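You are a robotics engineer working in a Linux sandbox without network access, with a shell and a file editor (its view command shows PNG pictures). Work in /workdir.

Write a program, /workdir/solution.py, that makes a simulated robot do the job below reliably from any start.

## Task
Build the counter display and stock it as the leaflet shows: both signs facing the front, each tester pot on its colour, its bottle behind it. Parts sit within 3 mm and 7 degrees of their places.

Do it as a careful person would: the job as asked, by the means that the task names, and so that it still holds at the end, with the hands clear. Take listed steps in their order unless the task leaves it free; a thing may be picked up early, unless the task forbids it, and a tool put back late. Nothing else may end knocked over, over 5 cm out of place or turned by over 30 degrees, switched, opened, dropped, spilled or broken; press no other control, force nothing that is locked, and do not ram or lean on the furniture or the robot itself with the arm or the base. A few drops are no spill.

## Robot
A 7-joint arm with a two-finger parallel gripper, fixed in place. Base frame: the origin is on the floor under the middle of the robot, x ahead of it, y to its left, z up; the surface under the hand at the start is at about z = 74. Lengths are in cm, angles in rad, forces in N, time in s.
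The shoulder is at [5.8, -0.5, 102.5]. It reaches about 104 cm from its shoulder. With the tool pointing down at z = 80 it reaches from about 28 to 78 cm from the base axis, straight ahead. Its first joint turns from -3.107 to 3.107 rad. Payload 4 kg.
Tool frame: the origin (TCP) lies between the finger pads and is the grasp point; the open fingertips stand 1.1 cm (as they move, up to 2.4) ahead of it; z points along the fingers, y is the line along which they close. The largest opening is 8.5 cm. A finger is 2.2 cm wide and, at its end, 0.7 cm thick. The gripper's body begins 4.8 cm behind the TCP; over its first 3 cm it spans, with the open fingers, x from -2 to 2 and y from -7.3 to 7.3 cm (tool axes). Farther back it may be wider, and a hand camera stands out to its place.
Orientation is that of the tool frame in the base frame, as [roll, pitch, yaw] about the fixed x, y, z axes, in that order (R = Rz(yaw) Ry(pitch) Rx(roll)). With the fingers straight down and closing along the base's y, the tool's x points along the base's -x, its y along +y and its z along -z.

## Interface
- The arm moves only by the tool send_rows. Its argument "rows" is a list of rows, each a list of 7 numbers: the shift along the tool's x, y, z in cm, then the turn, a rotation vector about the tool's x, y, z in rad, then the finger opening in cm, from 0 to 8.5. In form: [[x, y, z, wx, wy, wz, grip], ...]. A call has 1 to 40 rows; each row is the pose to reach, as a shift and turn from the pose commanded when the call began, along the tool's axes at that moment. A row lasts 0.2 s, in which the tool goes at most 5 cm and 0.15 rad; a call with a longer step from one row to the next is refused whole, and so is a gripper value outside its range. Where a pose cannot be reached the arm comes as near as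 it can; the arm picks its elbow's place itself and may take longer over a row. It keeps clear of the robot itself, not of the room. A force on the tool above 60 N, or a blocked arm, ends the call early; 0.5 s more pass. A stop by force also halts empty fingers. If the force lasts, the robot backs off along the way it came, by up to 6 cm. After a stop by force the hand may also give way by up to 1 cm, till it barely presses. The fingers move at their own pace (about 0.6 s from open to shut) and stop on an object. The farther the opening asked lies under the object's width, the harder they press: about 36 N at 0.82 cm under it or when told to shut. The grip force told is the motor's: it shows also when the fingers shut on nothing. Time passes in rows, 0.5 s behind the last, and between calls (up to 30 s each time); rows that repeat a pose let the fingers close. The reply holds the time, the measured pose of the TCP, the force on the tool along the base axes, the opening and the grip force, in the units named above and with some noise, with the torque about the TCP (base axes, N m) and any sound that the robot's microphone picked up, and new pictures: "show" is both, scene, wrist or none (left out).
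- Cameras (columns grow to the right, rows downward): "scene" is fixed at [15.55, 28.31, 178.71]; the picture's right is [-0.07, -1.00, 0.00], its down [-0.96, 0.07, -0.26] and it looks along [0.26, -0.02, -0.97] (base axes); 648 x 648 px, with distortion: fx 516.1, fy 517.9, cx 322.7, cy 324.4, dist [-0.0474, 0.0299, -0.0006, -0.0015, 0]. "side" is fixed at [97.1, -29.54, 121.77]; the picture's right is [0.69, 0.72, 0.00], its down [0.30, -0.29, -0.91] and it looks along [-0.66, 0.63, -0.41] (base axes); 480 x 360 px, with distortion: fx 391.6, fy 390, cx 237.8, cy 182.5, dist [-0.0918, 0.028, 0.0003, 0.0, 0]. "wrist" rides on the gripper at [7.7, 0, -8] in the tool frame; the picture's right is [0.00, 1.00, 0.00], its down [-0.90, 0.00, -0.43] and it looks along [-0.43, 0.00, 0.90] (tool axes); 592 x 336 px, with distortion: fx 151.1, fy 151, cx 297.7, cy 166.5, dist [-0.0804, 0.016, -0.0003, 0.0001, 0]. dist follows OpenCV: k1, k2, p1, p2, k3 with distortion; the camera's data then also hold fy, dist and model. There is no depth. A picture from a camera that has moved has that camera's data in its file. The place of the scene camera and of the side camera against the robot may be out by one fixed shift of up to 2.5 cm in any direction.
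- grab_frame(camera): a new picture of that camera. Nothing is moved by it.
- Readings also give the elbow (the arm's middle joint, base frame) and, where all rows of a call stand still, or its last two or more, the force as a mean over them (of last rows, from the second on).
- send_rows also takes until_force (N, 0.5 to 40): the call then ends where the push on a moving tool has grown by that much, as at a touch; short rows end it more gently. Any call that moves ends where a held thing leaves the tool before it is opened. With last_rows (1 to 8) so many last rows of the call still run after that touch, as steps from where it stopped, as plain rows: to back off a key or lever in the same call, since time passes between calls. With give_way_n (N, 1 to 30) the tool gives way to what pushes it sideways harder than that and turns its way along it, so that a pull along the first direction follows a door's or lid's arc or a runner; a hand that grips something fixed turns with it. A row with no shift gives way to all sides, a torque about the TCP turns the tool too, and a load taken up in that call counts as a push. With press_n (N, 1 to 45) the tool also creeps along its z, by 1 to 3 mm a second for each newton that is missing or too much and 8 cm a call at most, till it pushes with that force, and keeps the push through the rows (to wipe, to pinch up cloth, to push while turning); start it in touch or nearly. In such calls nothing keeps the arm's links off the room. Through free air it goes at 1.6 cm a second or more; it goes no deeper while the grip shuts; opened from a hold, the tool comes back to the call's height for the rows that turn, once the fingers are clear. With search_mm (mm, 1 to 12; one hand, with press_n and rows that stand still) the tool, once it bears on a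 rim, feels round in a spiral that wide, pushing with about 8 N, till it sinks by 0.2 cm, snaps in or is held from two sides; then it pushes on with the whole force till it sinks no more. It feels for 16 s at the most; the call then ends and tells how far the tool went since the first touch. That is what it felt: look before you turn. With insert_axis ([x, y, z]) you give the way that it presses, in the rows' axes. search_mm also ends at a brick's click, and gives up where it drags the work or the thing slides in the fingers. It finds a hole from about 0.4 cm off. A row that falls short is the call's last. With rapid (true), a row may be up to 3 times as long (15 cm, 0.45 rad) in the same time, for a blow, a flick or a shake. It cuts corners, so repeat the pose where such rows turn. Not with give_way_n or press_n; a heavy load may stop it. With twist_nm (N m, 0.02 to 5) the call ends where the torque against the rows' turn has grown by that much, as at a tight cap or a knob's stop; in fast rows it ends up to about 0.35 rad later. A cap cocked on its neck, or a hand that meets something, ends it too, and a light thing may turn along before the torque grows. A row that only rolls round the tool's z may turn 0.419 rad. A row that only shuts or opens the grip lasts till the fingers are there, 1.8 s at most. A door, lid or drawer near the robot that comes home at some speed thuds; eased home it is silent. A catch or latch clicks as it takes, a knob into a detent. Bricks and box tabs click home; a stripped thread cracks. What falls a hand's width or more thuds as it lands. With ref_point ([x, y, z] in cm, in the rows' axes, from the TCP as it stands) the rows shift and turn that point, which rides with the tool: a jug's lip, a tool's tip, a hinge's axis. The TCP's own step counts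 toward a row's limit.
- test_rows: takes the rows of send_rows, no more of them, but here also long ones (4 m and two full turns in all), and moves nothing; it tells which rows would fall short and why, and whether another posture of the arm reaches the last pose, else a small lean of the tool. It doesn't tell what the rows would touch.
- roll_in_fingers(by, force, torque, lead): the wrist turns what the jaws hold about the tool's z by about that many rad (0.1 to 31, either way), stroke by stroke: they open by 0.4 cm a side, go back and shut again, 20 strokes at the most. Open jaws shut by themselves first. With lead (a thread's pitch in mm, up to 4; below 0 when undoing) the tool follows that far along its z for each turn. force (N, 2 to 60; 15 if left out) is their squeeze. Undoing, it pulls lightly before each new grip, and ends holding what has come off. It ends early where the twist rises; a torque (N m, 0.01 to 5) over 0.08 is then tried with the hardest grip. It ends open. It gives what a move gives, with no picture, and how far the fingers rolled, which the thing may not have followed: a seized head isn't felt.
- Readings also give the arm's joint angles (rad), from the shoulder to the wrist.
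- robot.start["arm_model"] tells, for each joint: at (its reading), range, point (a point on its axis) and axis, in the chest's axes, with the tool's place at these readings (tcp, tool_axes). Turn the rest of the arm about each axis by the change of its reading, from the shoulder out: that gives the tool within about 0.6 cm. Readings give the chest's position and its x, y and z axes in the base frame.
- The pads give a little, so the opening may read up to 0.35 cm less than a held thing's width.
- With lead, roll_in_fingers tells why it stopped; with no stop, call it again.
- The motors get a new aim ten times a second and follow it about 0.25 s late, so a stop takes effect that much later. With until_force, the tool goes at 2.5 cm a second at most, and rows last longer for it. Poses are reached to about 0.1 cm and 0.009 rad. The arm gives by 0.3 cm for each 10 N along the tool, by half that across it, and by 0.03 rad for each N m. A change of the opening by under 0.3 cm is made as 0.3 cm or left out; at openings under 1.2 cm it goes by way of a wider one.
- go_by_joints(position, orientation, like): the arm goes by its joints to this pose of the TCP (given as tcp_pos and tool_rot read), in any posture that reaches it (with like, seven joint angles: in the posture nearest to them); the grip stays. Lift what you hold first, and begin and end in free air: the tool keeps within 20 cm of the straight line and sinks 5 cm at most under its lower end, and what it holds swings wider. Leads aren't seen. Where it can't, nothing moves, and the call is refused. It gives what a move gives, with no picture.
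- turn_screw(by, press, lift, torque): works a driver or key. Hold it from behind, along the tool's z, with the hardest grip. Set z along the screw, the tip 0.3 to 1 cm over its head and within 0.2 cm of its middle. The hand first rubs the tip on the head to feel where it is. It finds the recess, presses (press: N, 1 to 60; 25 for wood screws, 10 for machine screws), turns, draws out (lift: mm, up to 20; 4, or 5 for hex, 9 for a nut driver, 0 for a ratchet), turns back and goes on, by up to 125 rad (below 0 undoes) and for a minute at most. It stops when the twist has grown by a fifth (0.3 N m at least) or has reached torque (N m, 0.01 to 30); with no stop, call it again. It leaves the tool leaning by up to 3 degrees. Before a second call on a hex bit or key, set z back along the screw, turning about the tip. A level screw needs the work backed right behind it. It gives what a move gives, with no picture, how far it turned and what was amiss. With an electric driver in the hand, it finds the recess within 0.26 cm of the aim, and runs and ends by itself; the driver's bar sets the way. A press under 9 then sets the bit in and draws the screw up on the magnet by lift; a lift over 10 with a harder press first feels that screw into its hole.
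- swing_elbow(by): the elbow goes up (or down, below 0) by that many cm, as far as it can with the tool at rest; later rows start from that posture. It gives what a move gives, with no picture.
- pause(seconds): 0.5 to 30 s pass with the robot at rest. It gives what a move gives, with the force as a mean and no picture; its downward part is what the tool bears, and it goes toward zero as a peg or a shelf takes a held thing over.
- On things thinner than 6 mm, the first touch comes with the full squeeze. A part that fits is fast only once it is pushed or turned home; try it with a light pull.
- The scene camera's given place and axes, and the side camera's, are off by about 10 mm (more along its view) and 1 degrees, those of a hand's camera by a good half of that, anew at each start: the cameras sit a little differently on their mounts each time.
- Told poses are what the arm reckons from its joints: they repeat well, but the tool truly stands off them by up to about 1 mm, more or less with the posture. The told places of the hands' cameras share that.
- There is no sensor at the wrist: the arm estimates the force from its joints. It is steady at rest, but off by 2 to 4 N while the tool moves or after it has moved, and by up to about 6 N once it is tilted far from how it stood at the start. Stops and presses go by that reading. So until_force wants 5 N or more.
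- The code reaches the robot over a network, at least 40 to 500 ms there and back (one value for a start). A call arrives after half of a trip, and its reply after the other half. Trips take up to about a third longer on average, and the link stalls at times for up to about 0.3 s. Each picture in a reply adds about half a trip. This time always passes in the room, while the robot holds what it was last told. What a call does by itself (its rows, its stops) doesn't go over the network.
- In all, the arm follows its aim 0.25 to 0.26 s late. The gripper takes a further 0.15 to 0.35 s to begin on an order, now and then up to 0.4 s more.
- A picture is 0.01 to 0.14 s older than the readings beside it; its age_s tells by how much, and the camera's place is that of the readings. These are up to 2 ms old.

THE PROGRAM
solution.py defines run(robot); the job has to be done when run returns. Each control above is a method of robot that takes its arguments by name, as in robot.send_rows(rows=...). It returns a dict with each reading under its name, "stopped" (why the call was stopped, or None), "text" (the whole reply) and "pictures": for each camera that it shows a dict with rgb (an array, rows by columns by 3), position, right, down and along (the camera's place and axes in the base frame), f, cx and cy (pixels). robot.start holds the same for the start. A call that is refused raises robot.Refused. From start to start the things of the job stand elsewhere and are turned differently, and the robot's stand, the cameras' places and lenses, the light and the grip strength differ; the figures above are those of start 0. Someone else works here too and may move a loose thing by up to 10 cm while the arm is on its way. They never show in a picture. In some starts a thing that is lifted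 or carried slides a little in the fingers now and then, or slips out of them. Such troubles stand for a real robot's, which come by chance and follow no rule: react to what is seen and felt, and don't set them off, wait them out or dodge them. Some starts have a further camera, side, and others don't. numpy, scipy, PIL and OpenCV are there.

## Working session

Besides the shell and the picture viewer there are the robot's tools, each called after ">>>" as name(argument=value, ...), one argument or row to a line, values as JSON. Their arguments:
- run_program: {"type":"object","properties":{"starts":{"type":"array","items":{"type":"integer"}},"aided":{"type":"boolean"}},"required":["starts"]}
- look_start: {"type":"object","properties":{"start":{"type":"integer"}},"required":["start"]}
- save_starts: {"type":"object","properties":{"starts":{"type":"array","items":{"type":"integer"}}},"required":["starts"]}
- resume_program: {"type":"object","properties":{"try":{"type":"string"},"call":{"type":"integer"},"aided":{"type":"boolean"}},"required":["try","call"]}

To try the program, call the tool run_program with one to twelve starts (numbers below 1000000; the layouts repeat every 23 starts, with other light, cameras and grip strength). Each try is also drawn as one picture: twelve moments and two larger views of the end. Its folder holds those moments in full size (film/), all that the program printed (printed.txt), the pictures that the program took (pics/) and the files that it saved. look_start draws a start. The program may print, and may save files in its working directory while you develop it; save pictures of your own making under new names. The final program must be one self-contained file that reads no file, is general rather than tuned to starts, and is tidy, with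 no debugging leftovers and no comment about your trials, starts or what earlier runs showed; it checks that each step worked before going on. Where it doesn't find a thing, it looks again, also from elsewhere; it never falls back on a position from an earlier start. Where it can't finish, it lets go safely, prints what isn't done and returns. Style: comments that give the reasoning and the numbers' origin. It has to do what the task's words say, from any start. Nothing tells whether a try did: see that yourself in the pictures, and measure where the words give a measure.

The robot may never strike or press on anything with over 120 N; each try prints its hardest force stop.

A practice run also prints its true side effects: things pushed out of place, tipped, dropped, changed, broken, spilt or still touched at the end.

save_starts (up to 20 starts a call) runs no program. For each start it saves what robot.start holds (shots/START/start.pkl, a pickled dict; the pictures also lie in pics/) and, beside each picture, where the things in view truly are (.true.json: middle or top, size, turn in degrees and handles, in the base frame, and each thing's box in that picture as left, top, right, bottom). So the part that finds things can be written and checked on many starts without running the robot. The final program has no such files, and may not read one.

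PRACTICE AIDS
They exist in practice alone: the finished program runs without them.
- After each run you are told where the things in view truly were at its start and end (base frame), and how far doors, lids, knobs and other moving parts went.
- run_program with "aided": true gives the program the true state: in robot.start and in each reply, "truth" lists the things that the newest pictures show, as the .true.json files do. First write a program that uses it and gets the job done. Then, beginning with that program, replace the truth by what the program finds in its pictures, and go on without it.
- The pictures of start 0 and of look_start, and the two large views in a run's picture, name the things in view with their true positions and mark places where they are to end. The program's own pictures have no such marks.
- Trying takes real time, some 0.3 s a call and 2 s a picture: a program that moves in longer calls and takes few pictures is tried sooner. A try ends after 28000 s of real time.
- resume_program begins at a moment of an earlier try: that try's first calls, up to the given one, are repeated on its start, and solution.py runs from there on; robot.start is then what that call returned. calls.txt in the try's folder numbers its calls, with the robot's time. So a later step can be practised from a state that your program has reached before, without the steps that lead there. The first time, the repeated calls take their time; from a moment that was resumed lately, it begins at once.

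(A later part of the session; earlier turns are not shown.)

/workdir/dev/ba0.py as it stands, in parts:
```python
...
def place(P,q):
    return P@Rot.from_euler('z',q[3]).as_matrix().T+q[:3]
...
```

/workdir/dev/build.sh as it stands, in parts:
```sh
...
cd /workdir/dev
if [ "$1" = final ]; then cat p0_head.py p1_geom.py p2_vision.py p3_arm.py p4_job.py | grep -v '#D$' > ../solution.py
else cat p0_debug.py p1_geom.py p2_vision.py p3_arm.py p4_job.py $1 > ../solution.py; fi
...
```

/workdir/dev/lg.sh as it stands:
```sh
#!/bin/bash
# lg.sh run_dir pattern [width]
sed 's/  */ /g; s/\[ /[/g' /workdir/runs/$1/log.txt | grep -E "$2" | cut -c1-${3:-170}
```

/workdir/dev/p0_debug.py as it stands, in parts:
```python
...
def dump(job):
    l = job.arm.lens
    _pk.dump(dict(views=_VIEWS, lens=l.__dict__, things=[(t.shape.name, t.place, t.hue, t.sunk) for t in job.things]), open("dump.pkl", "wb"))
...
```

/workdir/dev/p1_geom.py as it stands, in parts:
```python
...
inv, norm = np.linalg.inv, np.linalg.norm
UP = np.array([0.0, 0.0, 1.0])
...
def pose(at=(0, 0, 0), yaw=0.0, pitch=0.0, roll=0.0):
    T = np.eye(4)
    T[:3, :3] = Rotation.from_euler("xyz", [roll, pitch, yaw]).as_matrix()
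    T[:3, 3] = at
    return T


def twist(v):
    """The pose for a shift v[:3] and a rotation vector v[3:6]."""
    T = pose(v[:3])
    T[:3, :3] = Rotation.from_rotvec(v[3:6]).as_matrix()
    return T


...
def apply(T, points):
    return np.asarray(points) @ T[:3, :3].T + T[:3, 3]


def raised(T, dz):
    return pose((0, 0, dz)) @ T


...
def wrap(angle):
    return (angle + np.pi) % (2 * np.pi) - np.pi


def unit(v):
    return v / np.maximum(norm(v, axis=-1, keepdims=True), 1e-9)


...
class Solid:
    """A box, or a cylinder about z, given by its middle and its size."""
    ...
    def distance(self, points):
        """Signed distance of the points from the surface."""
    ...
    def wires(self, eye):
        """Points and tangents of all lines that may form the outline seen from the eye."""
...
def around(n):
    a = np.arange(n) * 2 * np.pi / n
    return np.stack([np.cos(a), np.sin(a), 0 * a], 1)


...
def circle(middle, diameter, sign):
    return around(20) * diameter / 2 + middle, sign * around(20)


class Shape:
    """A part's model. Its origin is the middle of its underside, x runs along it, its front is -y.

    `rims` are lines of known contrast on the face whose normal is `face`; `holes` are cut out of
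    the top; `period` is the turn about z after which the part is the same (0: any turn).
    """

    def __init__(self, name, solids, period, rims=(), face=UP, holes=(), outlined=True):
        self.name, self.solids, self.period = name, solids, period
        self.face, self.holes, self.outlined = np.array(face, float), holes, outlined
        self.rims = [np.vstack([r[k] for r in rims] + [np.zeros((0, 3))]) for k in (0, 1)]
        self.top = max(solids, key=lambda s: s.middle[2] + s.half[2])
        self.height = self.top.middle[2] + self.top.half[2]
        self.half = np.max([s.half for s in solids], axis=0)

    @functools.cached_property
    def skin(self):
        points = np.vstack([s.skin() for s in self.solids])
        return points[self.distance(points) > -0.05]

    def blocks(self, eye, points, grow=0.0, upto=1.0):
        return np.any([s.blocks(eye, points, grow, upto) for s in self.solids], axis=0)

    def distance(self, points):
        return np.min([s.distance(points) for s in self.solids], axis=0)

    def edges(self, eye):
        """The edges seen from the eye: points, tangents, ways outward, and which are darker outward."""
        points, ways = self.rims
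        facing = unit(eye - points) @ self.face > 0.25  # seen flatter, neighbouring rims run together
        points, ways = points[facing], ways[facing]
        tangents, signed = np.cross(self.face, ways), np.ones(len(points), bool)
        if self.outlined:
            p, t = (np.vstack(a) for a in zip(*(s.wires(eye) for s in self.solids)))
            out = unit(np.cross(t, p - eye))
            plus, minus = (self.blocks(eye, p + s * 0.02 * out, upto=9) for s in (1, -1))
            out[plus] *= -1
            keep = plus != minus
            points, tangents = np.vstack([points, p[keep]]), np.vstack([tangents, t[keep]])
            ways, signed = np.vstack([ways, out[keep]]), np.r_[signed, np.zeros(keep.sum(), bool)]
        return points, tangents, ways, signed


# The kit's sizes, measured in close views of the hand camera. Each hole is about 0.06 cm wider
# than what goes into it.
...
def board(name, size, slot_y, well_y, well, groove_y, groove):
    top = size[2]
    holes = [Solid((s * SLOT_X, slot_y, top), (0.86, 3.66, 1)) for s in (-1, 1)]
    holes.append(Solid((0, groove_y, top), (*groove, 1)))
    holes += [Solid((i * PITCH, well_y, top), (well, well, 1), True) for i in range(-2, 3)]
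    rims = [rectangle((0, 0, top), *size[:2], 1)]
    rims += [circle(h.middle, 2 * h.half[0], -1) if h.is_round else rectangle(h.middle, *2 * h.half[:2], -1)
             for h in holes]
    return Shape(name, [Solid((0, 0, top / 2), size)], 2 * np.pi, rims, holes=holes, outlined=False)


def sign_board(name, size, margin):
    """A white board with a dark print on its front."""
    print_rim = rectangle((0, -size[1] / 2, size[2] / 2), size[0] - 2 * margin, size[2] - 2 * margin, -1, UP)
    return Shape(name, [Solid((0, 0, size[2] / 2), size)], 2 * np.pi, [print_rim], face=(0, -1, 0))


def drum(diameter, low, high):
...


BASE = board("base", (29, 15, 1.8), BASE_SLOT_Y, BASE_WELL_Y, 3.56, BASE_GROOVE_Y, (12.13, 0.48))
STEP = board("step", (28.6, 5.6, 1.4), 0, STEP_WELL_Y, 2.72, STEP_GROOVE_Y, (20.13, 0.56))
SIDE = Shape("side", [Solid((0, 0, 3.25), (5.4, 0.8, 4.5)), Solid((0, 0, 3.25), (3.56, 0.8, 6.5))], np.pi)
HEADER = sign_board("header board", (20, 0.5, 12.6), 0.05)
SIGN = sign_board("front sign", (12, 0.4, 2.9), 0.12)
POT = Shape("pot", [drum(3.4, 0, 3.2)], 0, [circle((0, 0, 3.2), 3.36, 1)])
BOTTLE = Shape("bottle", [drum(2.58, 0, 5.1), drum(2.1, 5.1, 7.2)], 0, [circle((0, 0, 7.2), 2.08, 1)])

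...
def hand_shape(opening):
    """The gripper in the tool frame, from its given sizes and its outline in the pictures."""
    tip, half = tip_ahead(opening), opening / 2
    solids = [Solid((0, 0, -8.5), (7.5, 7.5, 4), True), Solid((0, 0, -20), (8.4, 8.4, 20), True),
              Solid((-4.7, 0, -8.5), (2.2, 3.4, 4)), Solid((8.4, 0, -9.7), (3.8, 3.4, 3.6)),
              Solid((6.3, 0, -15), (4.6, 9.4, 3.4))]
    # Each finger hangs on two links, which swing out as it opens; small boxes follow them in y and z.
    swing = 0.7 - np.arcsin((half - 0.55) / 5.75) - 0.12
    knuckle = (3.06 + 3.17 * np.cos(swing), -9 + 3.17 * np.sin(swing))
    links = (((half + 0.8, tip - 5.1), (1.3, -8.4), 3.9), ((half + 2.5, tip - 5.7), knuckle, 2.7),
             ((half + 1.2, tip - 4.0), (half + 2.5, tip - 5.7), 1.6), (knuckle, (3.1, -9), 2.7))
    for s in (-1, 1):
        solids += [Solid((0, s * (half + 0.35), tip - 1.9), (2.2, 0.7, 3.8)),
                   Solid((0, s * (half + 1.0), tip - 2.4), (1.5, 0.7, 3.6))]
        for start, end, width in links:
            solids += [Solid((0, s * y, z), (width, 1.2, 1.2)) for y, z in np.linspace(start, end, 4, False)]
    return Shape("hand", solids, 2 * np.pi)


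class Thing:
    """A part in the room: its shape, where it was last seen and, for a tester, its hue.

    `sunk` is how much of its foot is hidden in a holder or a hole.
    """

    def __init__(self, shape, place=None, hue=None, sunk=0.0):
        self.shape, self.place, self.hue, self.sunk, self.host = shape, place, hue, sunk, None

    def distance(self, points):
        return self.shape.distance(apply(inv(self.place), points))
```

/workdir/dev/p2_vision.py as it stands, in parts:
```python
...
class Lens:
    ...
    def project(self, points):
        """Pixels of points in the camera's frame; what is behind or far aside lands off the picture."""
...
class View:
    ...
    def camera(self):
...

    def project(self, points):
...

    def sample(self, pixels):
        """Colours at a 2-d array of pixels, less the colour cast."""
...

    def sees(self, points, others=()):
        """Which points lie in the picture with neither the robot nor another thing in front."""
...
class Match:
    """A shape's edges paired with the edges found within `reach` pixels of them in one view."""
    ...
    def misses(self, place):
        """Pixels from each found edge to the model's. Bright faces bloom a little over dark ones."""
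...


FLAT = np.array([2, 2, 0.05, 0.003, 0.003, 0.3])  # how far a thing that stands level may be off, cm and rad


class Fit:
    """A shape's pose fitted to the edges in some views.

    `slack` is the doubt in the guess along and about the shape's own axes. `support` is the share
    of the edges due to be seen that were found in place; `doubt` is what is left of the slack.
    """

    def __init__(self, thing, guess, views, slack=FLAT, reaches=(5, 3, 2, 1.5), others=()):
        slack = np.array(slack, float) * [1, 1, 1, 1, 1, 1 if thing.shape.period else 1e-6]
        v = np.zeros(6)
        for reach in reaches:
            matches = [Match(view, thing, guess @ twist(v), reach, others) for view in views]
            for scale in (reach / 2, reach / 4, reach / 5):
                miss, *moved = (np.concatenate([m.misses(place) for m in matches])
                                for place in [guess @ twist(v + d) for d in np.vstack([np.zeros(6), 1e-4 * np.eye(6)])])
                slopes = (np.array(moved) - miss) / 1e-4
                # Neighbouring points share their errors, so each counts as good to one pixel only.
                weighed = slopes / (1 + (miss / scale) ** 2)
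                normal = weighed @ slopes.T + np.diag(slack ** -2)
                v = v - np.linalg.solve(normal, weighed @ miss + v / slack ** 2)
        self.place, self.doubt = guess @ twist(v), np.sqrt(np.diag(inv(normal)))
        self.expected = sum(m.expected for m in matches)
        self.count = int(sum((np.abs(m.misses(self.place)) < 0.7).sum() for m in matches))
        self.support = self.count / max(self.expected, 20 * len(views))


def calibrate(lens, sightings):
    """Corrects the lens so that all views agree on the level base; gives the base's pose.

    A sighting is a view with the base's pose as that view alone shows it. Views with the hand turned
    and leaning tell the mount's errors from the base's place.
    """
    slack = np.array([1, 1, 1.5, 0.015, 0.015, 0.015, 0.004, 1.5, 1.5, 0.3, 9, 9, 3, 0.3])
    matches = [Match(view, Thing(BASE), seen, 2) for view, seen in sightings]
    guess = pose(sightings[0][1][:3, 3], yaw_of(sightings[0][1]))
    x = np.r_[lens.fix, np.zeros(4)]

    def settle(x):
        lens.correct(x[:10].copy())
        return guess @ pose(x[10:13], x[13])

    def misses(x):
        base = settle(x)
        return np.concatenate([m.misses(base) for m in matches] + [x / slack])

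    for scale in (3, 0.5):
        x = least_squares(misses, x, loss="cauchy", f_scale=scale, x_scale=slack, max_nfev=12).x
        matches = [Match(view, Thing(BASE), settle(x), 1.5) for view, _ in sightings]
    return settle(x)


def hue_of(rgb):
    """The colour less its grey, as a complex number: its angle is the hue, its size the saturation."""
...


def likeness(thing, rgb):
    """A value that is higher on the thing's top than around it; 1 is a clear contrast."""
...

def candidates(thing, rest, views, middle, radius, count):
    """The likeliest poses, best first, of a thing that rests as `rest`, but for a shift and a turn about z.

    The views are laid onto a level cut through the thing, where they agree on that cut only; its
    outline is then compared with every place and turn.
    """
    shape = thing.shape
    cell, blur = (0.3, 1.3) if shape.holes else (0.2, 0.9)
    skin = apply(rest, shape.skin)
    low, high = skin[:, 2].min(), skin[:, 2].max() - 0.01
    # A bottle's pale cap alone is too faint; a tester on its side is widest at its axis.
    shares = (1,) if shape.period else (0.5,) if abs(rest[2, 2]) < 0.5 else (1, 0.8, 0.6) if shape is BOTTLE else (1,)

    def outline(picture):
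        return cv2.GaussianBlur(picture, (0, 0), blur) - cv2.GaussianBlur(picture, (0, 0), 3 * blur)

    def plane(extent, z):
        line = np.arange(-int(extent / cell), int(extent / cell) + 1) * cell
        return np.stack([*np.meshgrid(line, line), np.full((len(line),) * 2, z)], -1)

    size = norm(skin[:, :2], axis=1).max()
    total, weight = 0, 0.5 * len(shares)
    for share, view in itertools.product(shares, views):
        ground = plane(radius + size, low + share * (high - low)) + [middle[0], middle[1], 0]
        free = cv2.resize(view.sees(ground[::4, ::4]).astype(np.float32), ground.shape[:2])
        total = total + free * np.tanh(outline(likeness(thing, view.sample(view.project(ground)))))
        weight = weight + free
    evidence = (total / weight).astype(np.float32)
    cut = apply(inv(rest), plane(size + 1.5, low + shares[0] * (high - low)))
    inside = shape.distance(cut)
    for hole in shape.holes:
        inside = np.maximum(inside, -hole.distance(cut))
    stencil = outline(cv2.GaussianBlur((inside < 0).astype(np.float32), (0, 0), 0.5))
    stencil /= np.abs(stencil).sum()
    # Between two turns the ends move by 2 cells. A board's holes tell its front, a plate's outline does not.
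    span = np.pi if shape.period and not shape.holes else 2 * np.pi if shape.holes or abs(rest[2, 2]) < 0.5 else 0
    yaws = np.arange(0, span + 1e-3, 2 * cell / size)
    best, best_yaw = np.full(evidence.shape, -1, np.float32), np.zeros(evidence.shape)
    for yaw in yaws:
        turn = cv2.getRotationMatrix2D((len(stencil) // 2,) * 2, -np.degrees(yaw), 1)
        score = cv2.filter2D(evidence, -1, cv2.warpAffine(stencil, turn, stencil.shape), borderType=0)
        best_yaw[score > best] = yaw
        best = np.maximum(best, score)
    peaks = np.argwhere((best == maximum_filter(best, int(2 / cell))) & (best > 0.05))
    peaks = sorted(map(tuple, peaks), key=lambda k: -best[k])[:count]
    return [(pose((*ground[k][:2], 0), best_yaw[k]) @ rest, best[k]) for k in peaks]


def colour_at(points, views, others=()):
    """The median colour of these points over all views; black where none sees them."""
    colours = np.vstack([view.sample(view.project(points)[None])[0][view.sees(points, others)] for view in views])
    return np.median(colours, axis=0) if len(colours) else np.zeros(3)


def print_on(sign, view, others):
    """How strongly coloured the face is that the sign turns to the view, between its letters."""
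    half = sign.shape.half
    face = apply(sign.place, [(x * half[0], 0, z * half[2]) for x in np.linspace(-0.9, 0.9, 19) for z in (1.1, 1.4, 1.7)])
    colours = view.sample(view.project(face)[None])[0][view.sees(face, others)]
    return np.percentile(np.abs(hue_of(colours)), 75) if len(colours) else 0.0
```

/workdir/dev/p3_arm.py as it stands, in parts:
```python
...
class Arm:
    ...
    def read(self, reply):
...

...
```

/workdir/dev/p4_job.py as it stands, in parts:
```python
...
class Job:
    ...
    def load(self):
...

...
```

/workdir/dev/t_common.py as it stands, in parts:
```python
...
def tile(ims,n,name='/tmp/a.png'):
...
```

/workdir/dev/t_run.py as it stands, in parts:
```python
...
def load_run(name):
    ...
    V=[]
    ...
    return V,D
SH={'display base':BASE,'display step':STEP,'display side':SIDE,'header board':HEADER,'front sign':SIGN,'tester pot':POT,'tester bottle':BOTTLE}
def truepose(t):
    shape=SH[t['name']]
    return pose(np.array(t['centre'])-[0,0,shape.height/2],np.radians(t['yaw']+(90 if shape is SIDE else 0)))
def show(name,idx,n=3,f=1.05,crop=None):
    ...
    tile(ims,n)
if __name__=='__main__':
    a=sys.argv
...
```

```bash
cd /workdir/dev && python3 - <<'E'
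import pickle,numpy as np
for s in (1,2,4,7,8):
    D=pickle.load(open(f'/workdir/runs/009_start{s}/dump.pkl','rb'))
    for name in ('header board','front sign'):
        o=[];last=None
        for i,v in enumerate(D['views']):
            for t in v['truth']:
                if t['name']==name and t['tilt']!=last and (t['centre'][2]>86 or name!='header board'): o.append('v%d:%s'%(i,t['tilt'])); last=t['tilt']
        print(s,name,' '.join(o))
E
./lg.sh 009_start7 "." 200 | sed -n '/===== header/,/===== bottle/p' | cut -c1-190 | head -50
```

```text
1 header board v37:1 v39:2 v40:4
1 front sign v0:0 v35:5
2 header board v36:0
2 front sign v0:0 v123:1 v127:0
4 header board v36:1 v38:0
4 front sign v0:0 v34:10 v116:3 v117:10
7 header board v36:0 v59:4
7 front sign v0:0 v34:5 v35:0 v121:1 v122:0
8 header board v57:1 v60:0 v103:4
8 front sign v0:0
===== header board
 [200s] rows 29 [22.09 53.42 92.47] F [1.5 -2.3 0.4] M [0.38 0.17 -0.16] w 0.0 ff 32.4 q [1.4 0.7 0.6 1.4 -0.8 1.3 -1.1] 
 [202s] rows 6 [20.4 55.78 92.21] F [-0.1 -1.7 0.1] M [0.33 -0.07 -0.25] w 0.0 ff 33.0 q [1.5 0.7 0.6 1.5 -0.9 1.2 -1.3] 
 view 31
fit header board sup 0.738 164 d [0.009 -0.241 -0.018 -0.016 0. -0. ] truth-off [-0.01 0.3 0.07] tilt 3
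print 0.394
plan header board [0. 0.167 0.167] wind -0.544 1.795
 [208s] rows 21 [19.2 57.03 92.67] F [0.1 -2. 0.8] M [0.27 -0.17 -0.1 ] w 2.6 ff 0.1 q [1.6 0.8 0.5 1.1 -0.3 1.3 -0.3] 
 view 32
fit header board sup 0.957 70 d [-0.168 0.168 -0. 0. -0. -0.006] truth-off [-0.24 0.29 0.07] tilt 3
 [210s] rows 4 [18.99 56.9 90.74] F [-0.5 -1.9 1.6] M [0.23 -0.18 0.02] w 2.6 ff 0.1 q [1.6 0.8 0.5 1.2 -0.4 1.2 -0.3] 
 [213s] rows 12 until_force=8 [19. 57.03 86.59] F [1.8 -2.8 1.5] M [0.29 0.15 -0.04] w 2.6 ff 0.0 q [1.6 0.8 0.5 1.2 -0.4 1.2 -0.3] 
 view 33
fit header board sup 0.855 325 d [0.097 -0.267 -0.053 -0.02 -0.001 -0.001] truth-off [-0.08 0.26 0.02] tilt 3
 [216s] rows 6 [19.19 56.92 86.58] F [2.7 -2.8 2. ] M [-0.06 -0.26 -0.07] w 0.48 ff 38.8 q [1.6 0.8 0.5 1.2 -0.4 1.2 -0.3] 
closed 0.48 38.8
 view 34
fit header board sup 0.943 35 d [-0.001 -0.058 0. 0.007 -0. -0.005] truth-off [-0.01 0.08 0.02] tilt 1
in hand [-0.042 0.005 -0.018 -0.001 0.002 0.001]
 [219s] rows 10 [19.02 57.05 89.6 ] F [-1. -1.9 -0.7] M [0.29 -0.27 -0.06] w 0.48 ff 38.9 q [1.6 0.8 0.5 1.2 -0.4 1.2 -0.3] 
 view 35
HAND header board truth-off [-0.02 0.05 0.04] tilt 0 loose 1.0 [0.013 -0.052 0.087 -0.002 -0.003 0.001] w 0.48
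fit header board sup 1.0 36 d [0. -0.004 0.001 0.002 -0. 0.001] truth-off [-0.01 0.04 0.04] tilt 0
 [225s] rows 22 [42.29 23.46 96.62] F [-0.6 -0.8 -0.5] M [0.13 0.02 -0.18] w 0.48 ff 38.9 q [0.8 0.4 0.3 1.7 -0.1 1.1 1.9] 
 view 36
HAND header board truth-off [0.1 -0.04 -0.04] tilt 0 loose 0.771 [0.022 -0.032 0.015 -0.003 -0.002 -0. ] w 0.48
fit header board sup 0.75 36 d [0.001 -0. 0. 0. 0. -0. ] truth-off [0.1 -0.04 -0.04] tilt 0
fit step sup 0.843 159 d [-0.024 -0.017 0.014 -0. -0. -0.002] truth-off [0.06 0.01 -0.06] tilt 0
 [227s] rows 6 [42.27 23.54 94.08] F [0.1 -2.5 -1.3] M [0.4 0.2 -0.12] w 0.48 ff 38.4 q [0.7 0.4 0.2 1.7 -0.1 1. 1.9] 
 view 37
HAND header board truth-off [0.08 -0.05 0.02] tilt 0 loose 0.912 [-0.089 -0.007 -0.176 -0. 0.012 -0. ] w 0.48
fit header board sup 0.829 35 d [-0.003 -0.001 -0.003 0. -0.001 -0. ] truth-off [0.09 -0.05 0.02] tilt 0
fit step sup 0.74 150 d [0.007 0.004 -0.001 0. 0. -0. ] truth-off [0.05 0.01 -0.06] tilt 0
 [231s] rows 17 until_force=6 [42.27 23.46 92.67] F [1.2 -2.2 1.1] M [0.2 0.27 -0.19] w 0.48 ff 38.3 q [0.7 0.4 0.2 1.7 -0.1 1. 1.9] stopped in row 16: TOUCH 
DOWN [-0.059 0.014 0.075 -0.001 0.003 0.005]
 [233s] rows 5 [42.28 23.47 92.76] F [0.4 -3.3 -0.7] M [0.41 0.18 -0.2 ] w 0.48 ff 37.9 q [0.7 0.4 0.2 1.7 -0.1 1. 1.9] 
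 [236s] rows 5 [42.27 23.47 92.76] F [0.4 -3.4 0.2] M [0.42 0.19 -0.2 ] w 1.21 ff 0.0 q [0.7 0.4 0.2 1.7 -0.1 1. 1.9] 
 [238s] rows 9 [42.28 23.48 97.87] F [-1.2 -1.7 -0.3] M [0.22 -0.21 -0.26] w 1.21 ff 0.1 q [0.7 0.4 0.2 1.7 -0.1 1.1 1.9] 
 view 38
fit step sup 0.756 172 d [-0.017 0.019 0.009 0. 0. 0.005] truth-off [0.15 -0.02 -0.05] tilt 0
fit header board sup 0.986 70 d [-0.003 -0.016 0.027 0.002 0.001 0.001] truth-off [0.13 -0.01 -0.03] tilt 0
SEATED [-0.003 -0.016 0.027 0.002 0.001 0.001]
===== bottle
```

```bash
cd /workdir/dev && cp p1_geom.py old_p1.txt && cp p2_vision.py old_p2.txt && cp p4_job.py old_p4.txt && python3 - <<'E'
import re
s=open('p1_geom.py').read()
s=s.replace('''SIDE = Shape("side", [Solid((0, 0, 3.25), (5.4, 0.8, 4.5)), Solid((0, 0, 3.25), (3.56, 0.8, 6.5))], np.pi)''',
'''SIDE = Shape("side", [Solid((0, 0, 3.25), (0.8, 5.4, 4.5)), Solid((0, 0, 3.25), (0.8, 3.56, 6.5))], np.pi)''')
s=s.replace('''POT = Shape("pot", [drum(3.4, 0, 3.2)], 0, [circle((0, 0, 3.2), 3.36, 1)])
BOTTLE = Shape("bottle", [drum(2.58, 0, 5.1), drum(2.1, 5.1, 7.2)], 0, [circle((0, 0, 7.2), 2.08, 1)])''',
'''# The testers' ends are rounded, so their outlines look a little shorter than 3.2 and 7.2 cm.
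POT = Shape("pot", [drum(3.38, 0.08, 3.17)], 0, [circle((0, 0, 3.17), 3.36, 1)])
BOTTLE = Shape("bottle", [drum(2.6, 0.08, 5.1), drum(2.08, 5.1, 7.15)], 0, [circle((0, 0, 7.15), 2.06, 1)])''')
open('p1_geom.py','w').write(s)
s=open('p2_vision.py').read()
s=s.replace('''        self.count = int(sum((np.abs(m.misses(self.place)) < 0.7).sum() for m in matches))
        self.support = self.count / max(self.expected, 20 * len(views))''',
'''        miss = np.concatenate([m.misses(self.place) for m in matches])
        self.support = (1 / (1 + (miss / 0.8) ** 4)).sum() / max(self.expected, 20 * len(views))''')
s=s.replace('''    def misses(x):
        base = settle(x)
        return np.concatenate([m.misses(base) for m in matches] + [x / slack])

    for scale in (3, 0.5):
        x = least_squares(misses, x, loss="cauchy", f_scale=scale, x_scale=slack, max_nfev=12).x''',
'''    def misses(x, scale):
        base = settle(x)
        miss = np.concatenate([m.misses(base) for m in matches])
        return np.r_[np.sign(miss) * scale * np.sqrt(np.log1p((miss / scale) ** 2)), x / slack]

    for scale in (3, 0.5):
        x = least_squares(misses, x, args=(scale,), x_scale=slack, max_nfev=15).x''')
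s=s.replace("slack = np.array([1, 1, 1.5, 0.015, 0.015, 0.015, 0.004, 1.5, 1.5, 0.3, 9, 9, 3, 0.3])","slack = np.array([1, 1, 1.5, 0.015, 0.015, 0.015, 0.003, 1, 1, 0.3, 9, 9, 3, 0.3])")
open('p2_vision.py','w').write(s)
s=open('t_run.py').read()
s=s.replace("np.radians(t['yaw']+(90 if shape is SIDE else 0))","np.radians(t['yaw'])").replace("[0,0,shape.height/2]","[0,0,t['size'][2]/2]")
open('t_run.py','w').write(s)
E
cat > t_spot.py <<'E'
from t_run import *
H={SIDE:(.6,1.05),STEP:(.4,0),HEADER:(.6,1.05),SIGN:(.6,1.05),POT:(.4,0),BOTTLE:(.4,0)}
HUES=np.radians([-9,42,105,-173,-92])
def test(run,idx):
    V,D=load_run(run); V=[V[i] for i in idx]; T={}
    for v in V:
        for t in v.truth: T[(t['name'],*np.round(t['centre']))]=t
    T=list(T.values()); base=[t for t in T if 'base' in t['name']][0]; known=[Thing(BASE,truepose(base))]; out=[]
    for shape,hue in [(STEP,None),(HEADER,None),(SIGN,None),(SIDE,None),(SIDE,None)]+[(s,h) for s in (POT,BOTTLE) for h in HUES]:
        th=Thing(shape,None,hue,H[shape][1]); fits=[]
        slack=[2,2,.05,.003,.003,.3]
        if shape in(HEADER,SIGN): slack[3]=.05
        for k,(g,sc) in enumerate(candidates(th,pose((0,0,73.95+H[shape][0])),V,base['centre'],45,12)):
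            f=Fit(th,g,V,slack,others=known); c=apply(f.place,UP*shape.height/2)
            if any(t.distance(apply(f.place,UP*(shape.height-.3)))<.5 for t in known): continue
            ok=min(norm(c-t['centre']) for t in T if SH[t['name']] is shape)<.6
            if hue is not None:
                h=hue_of(colour_at(apply(f.place,.65*shape.top.half[0]*around(12)+shape.height*UP),V))
                if not(abs(h)>.04 and abs(wrap(np.angle(h)-hue))<.45):
                    if ok and k==0: out.append('(hue %.2f %.2f)'%(abs(h),wrap(np.angle(h)-hue)))
                    continue
            fits.append((f.support+sc,f,ok,k))
        fits.sort(key=lambda f:-f[0]); good=[f for f in fits if f[2]]; bad=[f for f in fits if not f[2]]
        out.append('%s %s/%s'%(shape.name[:3],'%.2f+%.2f#%d'%(good[0][1].support,good[0][0]-good[0][1].support,good[0][3]) if good else 'MISS','%.2f'%bad[0][0] if bad else '-'))
        if good: th.place=good[0][1].place; known.append(th)
    print(run,' | '.join(out).replace('0.','.'))
if __name__=='__main__':
    for s in sys.argv[2:]:
        t=time.time(); test(s,range(int(sys.argv[1]))); print(time.time()-t)
E
python3 t_spot.py 5 009_start{5,8,3,1} & python3 t_spot.py 10 009_start{5,8,3,1} > /tmp/o2; wait; cat /tmp/o2
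```

```text
009_start5 ste .93+.48#0/.89 | hea .87+.58#0/.75 | fro .88+.62#0/1.06 | sid .90+.49#2/1.08 | sid .92+.45#3/1.08 | pot .81+.32#0/.59 | pot .75+.24#2/.68 | pot .82+.21#0/.54 | pot .62+.49#0/.66 | pot .78+.23#0/.53 | bot .79+.28#0/.48 | bot .75+.35#0/.55 | bot .72+.20#0/.47 | bot .70+.44#0/.44 | bot .73+.24#0/.35
24.954691410064697
009_start8 ste .92+.46#0/.83 | hea .79+.56#0/.67 | fro .83+.55#0/.91 | sid .94+.49#0/.83 | sid .94+.37#9/.83 | pot .85+.37#0/.56 | pot .78+.31#1/.67 | pot .77+.20#0/.43 | pot .56+.49#0/.58 | pot .73+.21#0/.54 | bot .79+.29#0/.43 | bot .86+.35#0/.49 | bot .67+.18#0/- | bot .65+.46#0/.43 | bot .72+.24#0/.29
24.576910257339478
009_start3 ste .96+.59#0/.95 | hea .75+.60#0/.86 | fro .88+.58#0/.99 | sid .96+.49#0/1.10 | sid .97+.46#1/1.10 | pot .74+.36#0/.66 | pot .80+.30#1/.70 | pot .71+.23#0/.43 | pot .68+.37#0/.55 | pot .75+.18#1/.48 | bot .80+.28#0/.41 | bot .76+.39#0/.53 | bot .75+.22#0/- | bot .61+.41#0/.44 | bot .68+.24#0/.27
24.893489360809326
009_start1 ste .83+.45#0/.84 | hea .70+.48#0/.72 | fro .70+.42#0/.94 | sid .80+.45#0/.89 | sid .80+.38#7/.89 | pot .69+.24#0/.54 | pot .67+.19#2/.66 | pot .66+.19#0/.45 | pot .54+.36#0/.55 | pot .64+.17#0/.51 | bot .64+.27#0/.44 | bot .62+.32#0/.54 | bot .56+.20#0/.36 | bot .51+.44#0/.45 | bot .55+.26#0/.34
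25.502948760986328
009_start5 ste .93+.51#0/.92 | hea .82+.50#0/.70 | fro .89+.62#0/.85 | sid .90+.49#0/.84 | sid .90+.46#1/.84 | pot .81+.31#0/.60 | pot .71+.20#2/.68 | pot .79+.20#0/.54 | pot .62+.45#0/.61 | pot .78+.24#0/.52 | bot .78+.28#0/.46 | bot .75+.35#0/.53 | bot .72+.20#0/- | bot .71+.44#0/.39 | bot .73+.24#0/.34
44.7674834728241
009_start8 ste .89+.49#0/.84 | hea .77+.44#0/.68 | fro .77+.49#0/.68 | sid .93+.45#0/.89 | sid .87+.35#6/.89 | pot .82+.36#0/.53 | pot .71+.29#0/.59 | pot .73+.20#0/.43 | pot .57+.44#0/.52 | pot .70+.22#0/.50 | bot .79+.30#0/.36 | bot .85+.36#0/.47 | bot .66+.18#0/- | bot .67+.45#0/.36 | bot .72+.25#0/.23
45.88582396507263
009_start3 ste .93+.60#0/.97 | hea .72+.56#0/.69 | fro .86+.53#0/.70 | sid .95+.48#0/1.07 | sid .95+.46#1/1.07 | pot .73+.37#0/.59 | pot .74+.27#1/.66 | pot .71+.22#0/.42 | pot .65+.36#0/.51 | pot .67+.18#1/.45 | bot .80+.28#0/.31 | bot .77+.39#0/.41 | bot .75+.22#0/- | bot .63+.41#0/.36 | bot .70+.24#0/-
44.991588830947876
009_start1 ste .78+.50#0/.84 | hea MISS/1.02 | fro .70+.39#0/.85 | sid .81+.40#1/.85 | sid .74+.37#5/.85 | pot .66+.22#0/.48 | pot .66+.19#2/.60 | pot .67+.19#0/.41 | pot .54+.37#0/.50 | pot .59+.21#0/.43 | bot .66+.27#0/.45 | bot .63+.31#0/.54 | bot .60+.21#0/- | bot .56+.43#0/.50 | bot .59+.25#0/-
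43.465975284576416
```

```bash
cd /workdir/dev && python3 - <<'E'
from t_run import *
import re
for s in (1,2,3,4,7,8):
    V,D=load_run(f'009_start{s}'); L=open(f'/workdir/runs/009_start{s}/log.txt').read().splitlines(); o=[]
    for i,l in enumerate(L):
        if l.startswith('print'):
            k=int(L[i-2].split()[1]); name='header board' if 'header' in L[i-1] else 'front sign'
            v=V[k]; t=[t for t in v.truth if t['name']==name]
            if not t: continue
            th=Thing(SH[name],truepose(t[0])); half=th.shape.half
            face=apply(th.place,[(x*half[0],0,z*half[2]) for x in np.linspace(-.9,.9,19) for z in (1.1,1.4,1.7)])
            c=v.sample(v.project(face)[None])[0][v.sees(face)]
            if len(c): o.append('%s old %s new %.2f rgb %s'%(name[:1],l.split()[1],np.percentile((c[:,1]-c[:,0])/(c[:,1]+c[:,0]+10),75),np.round(np.median(c,0))))
    print(s,o[:3])
ims=[]
for r in ('009_start6','008_start3','008_start4'):
    V,D=load_run(r)
    for i,v in enumerate(V):
        for t in v.truth or []:
            if t['name']=='tester pot' and t['tilt']>45 and norm(t['centre']-v.camera[:3,3])<26 and v.sees(np.array([t['centre']]))[0]:
                u=v.project(np.array(t['centre'])); im=cv2.resize(cv2.getRectSubPix(v.rgb[...,::-1].astype(np.uint8),(50,50),(float(u[0]),float(u[1]))),None,fx=3.5,fy=3.5,interpolation=cv2.INTER_CUBIC)
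                cv2.putText(im,'%s %d t%d'%(r[2:3]+r[-1],i,t['tilt']),(2,14),0,.5,(0,0,255),1); ims.append(im)
print(len(ims)); tile(ims[::max(1,len(ims)//27)][:27],9)
E
```

```text
1 ['h old 0.391 new 0.38 rgb [32. 75. 78.]']
2 ['h old 0.367 new 0.36 rgb [29. 64. 67.]', 'f old 0.156 new 0.14 rgb [50. 59. 52.]', 'f old 0.109 new -0.02 rgb [93. 90. 81.]']
3 ['f old 0.156 new 0.12 rgb [72. 81. 76.]', 'f old 0.113 new 0.10 rgb [69. 75. 70.]', 'f old 0.134 new 0.11 rgb [75. 81. 73.]']
4 ['h old 0.471 new 0.51 rgb [18. 60. 68.]', 'f old 0.369 new 0.32 rgb [49. 73. 74.]']
7 ['h old 0.394 new 0.39 rgb [36. 68. 70.]', 'f old 0.15 new 0.14 rgb [59. 68. 62.]', 'f old 0.092 new -0.02 rgb [83. 80. 73.]']
8 ['h old 0.357 new 0.35 rgb [34. 67. 71.]']
152
```

View /tmp/a.png

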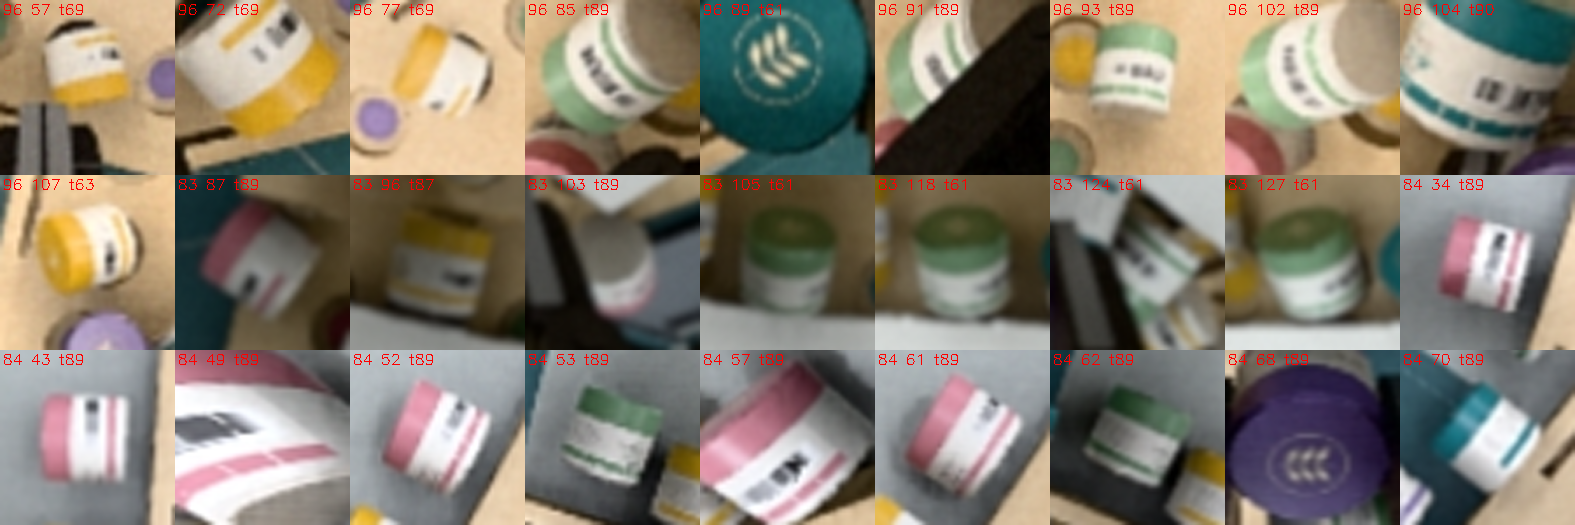

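```bash
cd /workdir/dev && python3 - <<'E'
s=open('p1_geom.py').read()
a=s.index('class Shape:'); b=s.index('# The kit\'s sizes')
s=s[:a]+'''class Shape:
    """A part's model. Its origin is the middle of its underside, its front is -y, the fingers close along y.

    `rims` are lines of known contrast on the face whose normal is `face`; `holes` are cut out of the
    top; `tinted` are the solids that show a tester's colour; `seam` is the height of a lid's lower edge.
    """

    def __init__(self, name, solids, rims=(), face=UP, holes=(), tinted=None, seam=None):
        self.name, self.solids, self.face, self.holes, self.seam = name, solids, np.array(face, float), holes, seam
        self.rims = [np.vstack([r[k] for r in rims] + [np.zeros((0, 3))]) for k in (0, 1)]
        self.tinted, self.is_round = tinted or solids, solids[0].is_round
        self.height = max(s.middle[2] + s.half[2] for s in solids)
        self.half = np.r_[np.max([s.half[:2] for s in solids], axis=0), self.height / 2]

    @functools.cached_property
    def skin(self):
        points = np.vstack([s.skin() for s in self.solids])
        return points[self.distance(points) > -0.05]

    def blocks(self, eye, points, grow=0.0, upto=1.0):
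        return np.any([s.blocks(eye, points, grow, upto) for s in self.solids], axis=0)

    def distance(self, points):
        return np.min([s.distance(points) for s in self.solids], axis=0)

    def edges(self, eye):
        """The edges seen from the eye: points, tangents, ways outward, and which are darker outward."""
        points, ways = self.rims
        facing = unit(eye - points) @ self.face > 0.25  # seen flatter, neighbouring rims run together
        lines = [(points[facing], np.cross(self.face, ways[facing]), ways[facing], True)]
        if self.seam:
            ring = around(28)
            points = ring * self.half[0] + self.seam * UP
            facing = (unit(eye - points) * ring).sum(1) > 0.25
            lines.append((points[facing], np.cross(UP, ring[facing]), np.tile(UP, (facing.sum(), 1)), False))
        if not self.holes:  # a wooden board's lower edges drown in its shadow
            p, t = (np.vstack(a) for a in zip(*(s.wires(eye) for s in self.solids)))
            out = unit(np.cross(t, p - eye))
            plus, minus = (self.blocks(eye, p + s * 0.02 * out, upto=9) for s in (1, -1))
            out[plus] *= -1
            lines.append((p[plus != minus], t[plus != minus], out[plus != minus], False))
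        points, tangents, ways = (np.vstack([line[k] for line in lines]) for k in range(3))
        return points, tangents, ways, np.concatenate([np.full(len(line[0]), line[3]) for line in lines])


'''+s[b:]
s=s.replace('size)], 2 * np.pi, rims, holes=holes, outlined=False)','size)], rims, holes=holes)')
s=s.replace('size)], 2 * np.pi, [print_rim]','size)], [print_rim]')
s=s.replace('(0.8, 3.56, 6.5))], np.pi)','(0.8, 3.56, 6.5))])')
s=s.replace('POT = Shape("pot", [drum(3.38, 0.08, 3.17)], 0, [circle((0, 0, 3.17), 3.36, 1)])','POT = Shape("pot", [drum(3.38, 0.08, 3.17)], [circle((0, 0, 3.17), 3.36, 1)], tinted=[drum(3.38, 2.3, 3.17)], seam=2.1)')
s=s.replace('7.15)], 0, [circle','7.15)], [circle')
s=s.replace('Shape("hand", solids, 2 * np.pi)','Shape("hand", solids)')
a=s.index('class Thing:')
s=s[:a]+'''class Thing:
    """A part in the room: its shape, its pose while that is known and, for a tester, its hue.

    `sunk` is how much of its foot is hidden in a holder or a hole; `host` is what it has been put into;
    `last` is where it was before it got lost; `home` is the pose that it was first taken from.
    """

    def __init__(self, shape, place=None, hue=None, sunk=0.0):
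        self.shape, self.place, self.hue, self.sunk = shape, place, hue, sunk
        self.host = self.last = self.home = None

    @property
    def middle(self):
        return apply(self.place, self.shape.half[2] * UP)

    def distance(self, points):
        return self.shape.distance(apply(inv(self.place), points))
'''
open('p1_geom.py','w').write(s)

s=open('p2_vision.py').read()
a=s.index('FLAT = np.array'); b=s.index('def calibrate')
s=s[:a]+'''class Fit:
    """A shape's pose fitted to the edges in some views.

    `slack` is the doubt in the guess, in cm along and rad about the axes of `frame`, which is the shape's
    own unless given. `support` is the share of the edges due to be seen that were found in place.
    """

    def __init__(self, thing, guess, views, slack, reaches=(5, 3, 2, 1.5), others=(), frame=None):
        frame = guess if frame is None else frame
        slack, v, within = np.array(slack, float), np.zeros(6), inv(frame) @ guess
        for reach in reaches:
            matches = [Match(view, thing, frame @ twist(v) @ within, reach, others) for view in views]
            for scale in (reach / 2, reach / 4, reach / 5):
                places = [frame @ twist(v + d) @ within for d in np.vstack([np.zeros(6), 1e-4 * np.eye(6)])]
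                miss, *moved = (np.concatenate([m.misses(place) for m in matches]) for place in places)
                slopes = (np.array(moved) - miss) / 1e-4
                # Neighbouring points share their errors, so each counts as good to one pixel only.
                weighed = slopes / (1 + (miss / scale) ** 2)
                v = v - np.linalg.solve(weighed @ slopes.T + np.diag(slack ** -2), weighed @ miss + v / slack ** 2)
        self.place, self.expected = frame @ twist(v) @ within, sum(m.expected for m in matches)
        miss = np.concatenate([m.misses(self.place) for m in matches])
        self.support = (1 / (1 + (miss / 0.8) ** 4)).sum() / max(self.expected, 20)


'''+s[b:]
a=s.index('def candidates'); b=s.index('def colour_at')
s=s[:a]+'''def candidates(thing, rest, views, middle, radius, count):
    """The likeliest poses, best first, of a thing that rests as `rest`, but for a shift and a turn about z.

    The views are laid onto level cuts through the thing, where they agree on the cut only; its
    outline is then compared with every place and turn.
    """
    shape = thing.shape
    cell, blur = (0.3, 1.3) if shape.holes else (0.2, 0.9)
    skin = apply(rest, np.vstack([solid.skin() for solid in shape.tinted]))
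    low, high = skin[:, 2].min(), skin[:, 2].max() - 0.01
    standing = abs(rest[2, 2]) > 0.5
    # The top alone is too faint on a bottle and too small on a side; a lying tester is widest at its axis.
    shares = (1, 0.8, 0.6) if standing and shape in (BOTTLE, SIDE) else (0.5,) if shape.is_round and not standing else (1,)

    def outline(picture):
        return cv2.GaussianBlur(picture, (0, 0), blur) - cv2.GaussianBlur(picture, (0, 0), 3 * blur)

    def plane(extent, share):
        line = np.arange(-int(extent / cell), int(extent / cell) + 1) * cell
        return np.stack([*np.meshgrid(line, line), np.full((len(line),) * 2, low + share * (high - low))], -1)

    size = norm(skin[:, :2], axis=1).max()
    total, weight = 0, 0.5 * len(shares)
    for share, view in itertools.product(shares, views):
        ground = plane(radius + size, share) + [middle[0], middle[1], 0]
        free = cv2.resize(view.sees(ground[::4, ::4]).astype(np.float32), ground.shape[:2])
        total = total + free * np.tanh(outline(likeness(thing, view.sample(view.project(ground)))))
        weight = weight + free
    evidence = (total / weight).astype(np.float32)
    cut = apply(inv(rest), plane(size + 1.5, shares[len(shares) // 2]))
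    inside = np.min([solid.distance(cut) for solid in shape.tinted], axis=0)
    for hole in shape.holes:
        inside = np.maximum(inside, -hole.distance(cut))
    stencil = outline(cv2.GaussianBlur((inside < 0).astype(np.float32), (0, 0), 0.5))
    stencil /= np.abs(stencil).sum()
    span = 2 * np.pi if shape.holes or shape.is_round and not standing else 0 if shape.is_round else np.pi
    best, best_yaw = np.full(evidence.shape, -1, np.float32), np.zeros(evidence.shape)
    for yaw in np.arange(0, span + 1e-3, 2 * cell / size):  # from turn to turn the ends move by 2 cells
        turn = cv2.getRotationMatrix2D((len(stencil) // 2,) * 2, -np.degrees(yaw), 1)
        score = cv2.filter2D(evidence, -1, cv2.warpAffine(stencil, turn, stencil.shape), borderType=0)
        best_yaw[score > best] = yaw
        best = np.maximum(best, score)
    peaks = np.argwhere((best == maximum_filter(best, int(2 / cell))) & (best > 0.05))
    peaks = sorted(map(tuple, peaks), key=lambda k: -best[k])[:count]
    return [(pose((*ground[k][:2], 0), best_yaw[k]) @ rest, best[k]) for k in peaks]


'''+s[b:]
a=s.index('def print_on')
s=s[:a]+'''def has_its_hue(thing, place, views, others):
    """Whether a tester there would show its own colour. The five hues lie 0.9 rad or more apart."""
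    skin = np.vstack([solid.skin() for solid in thing.shape.tinted])
    hue = hue_of(colour_at(apply(place, skin[skin[:, 2] > 0.7 * thing.shape.height]), views,
                           [*others, Thing(thing.shape, place)]))
    return abs(hue) > 0.04 and abs(wrap(np.angle(hue) - thing.hue)) < 0.45


def print_on(sign, view, others):
    """How teal the face is that the sign turns to the view: 0.1 or more between the letters, 0 if blank."""
    half = sign.shape.half
    face = [(x * half[0], 0, z * half[2]) for x in np.linspace(-0.9, 0.9, 19) for z in (1.1, 1.4, 1.7)]
    face = apply(sign.place, face)
    red, green, _ = view.sample(view.project(face)[None])[0][view.sees(face, others)].T
    return np.percentile((green - red) / (green + red + 10), 75) if len(red) else 0.0
'''
open('p2_vision.py','w').write(s)
E
python3 - <<'E'
from t_run import *
import collections
acc=collections.defaultdict(list)
for s in (1,2,3,4,7,8):
    V,D=load_run(f'009_start{s}')
    for v in V[10:]:
        allT=[Thing(SH[t['name']],truepose(t)) for t in v.truth if t['name'] in SH]
        for t,th in zip([t for t in v.truth if t['name'] in SH],allT):
            if 'tester' not in t['name'] or t['tilt']>0: continue
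            if abs(th.place[2,3]-74.4)>0.06 and not (v.width<3.5 and norm(th.place[:2,3]-v.carrier[:2,3])<2 and th.place[2,3]>76): continue
            if norm(th.place[:3,3]-v.camera[:3,3])>15: continue
            oth=[o for o in allT if o is not th]
            f=Fit(th,raised(th.place,-0.05),[v],[.07,.07,.001,.001,.001,.1],(2,1.5),oth)
            m=Match(v,th,f.place,3.0,oth)
            if len(m.points)<30: continue
            miss=m.misses(f.place); depth=apply(inv(v.camera),apply(f.place,m.points))[:,2]
            eye=apply(inv(f.place),v.camera[:3,3]); 
            for p,e,d in zip(m.points,miss,depth):
                near=unit(p[:2])@unit(eye[:2])
                key=(th.shape.name,'seam' if abs(p[2]-2.1)<1e-6 and near>.6 else 'top' if abs(p[2]-th.shape.height)<.01 else 'bot' if p[2]<.09 else 'mid', 'near' if near>.6 else 'far' if near<-.5 else 'side')
                acc[key].append(e*d/151)
for k in sorted(acc,key=str):
    a=np.array(acc[k])
    if len(a)>150: print(k,len(a),'%.3f'%np.median(a),'sd %.3f'%a.std())
E
```

```text
('bottle', 'bot', 'near') 267 0.024 sd 0.044
('bottle', 'mid', 'side') 1401 -0.003 sd 0.037
('bottle', 'top', 'far') 361 0.014 sd 0.049
('bottle', 'top', 'side') 388 -0.001 sd 0.050
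('pot', 'bot', 'near') 1365 0.024 sd 0.057
('pot', 'bot', 'side') 765 0.006 sd 0.061
('pot', 'mid', 'side') 1794 -0.010 sd 0.053
('pot', 'seam', 'near') 1144 -0.001 sd 0.018
('pot', 'top', 'far') 2177 0.009 sd 0.055
('pot', 'top', 'near') 982 -0.052 sd 0.074
('pot', 'top', 'side') 1278 0.010 sd 0.062
```

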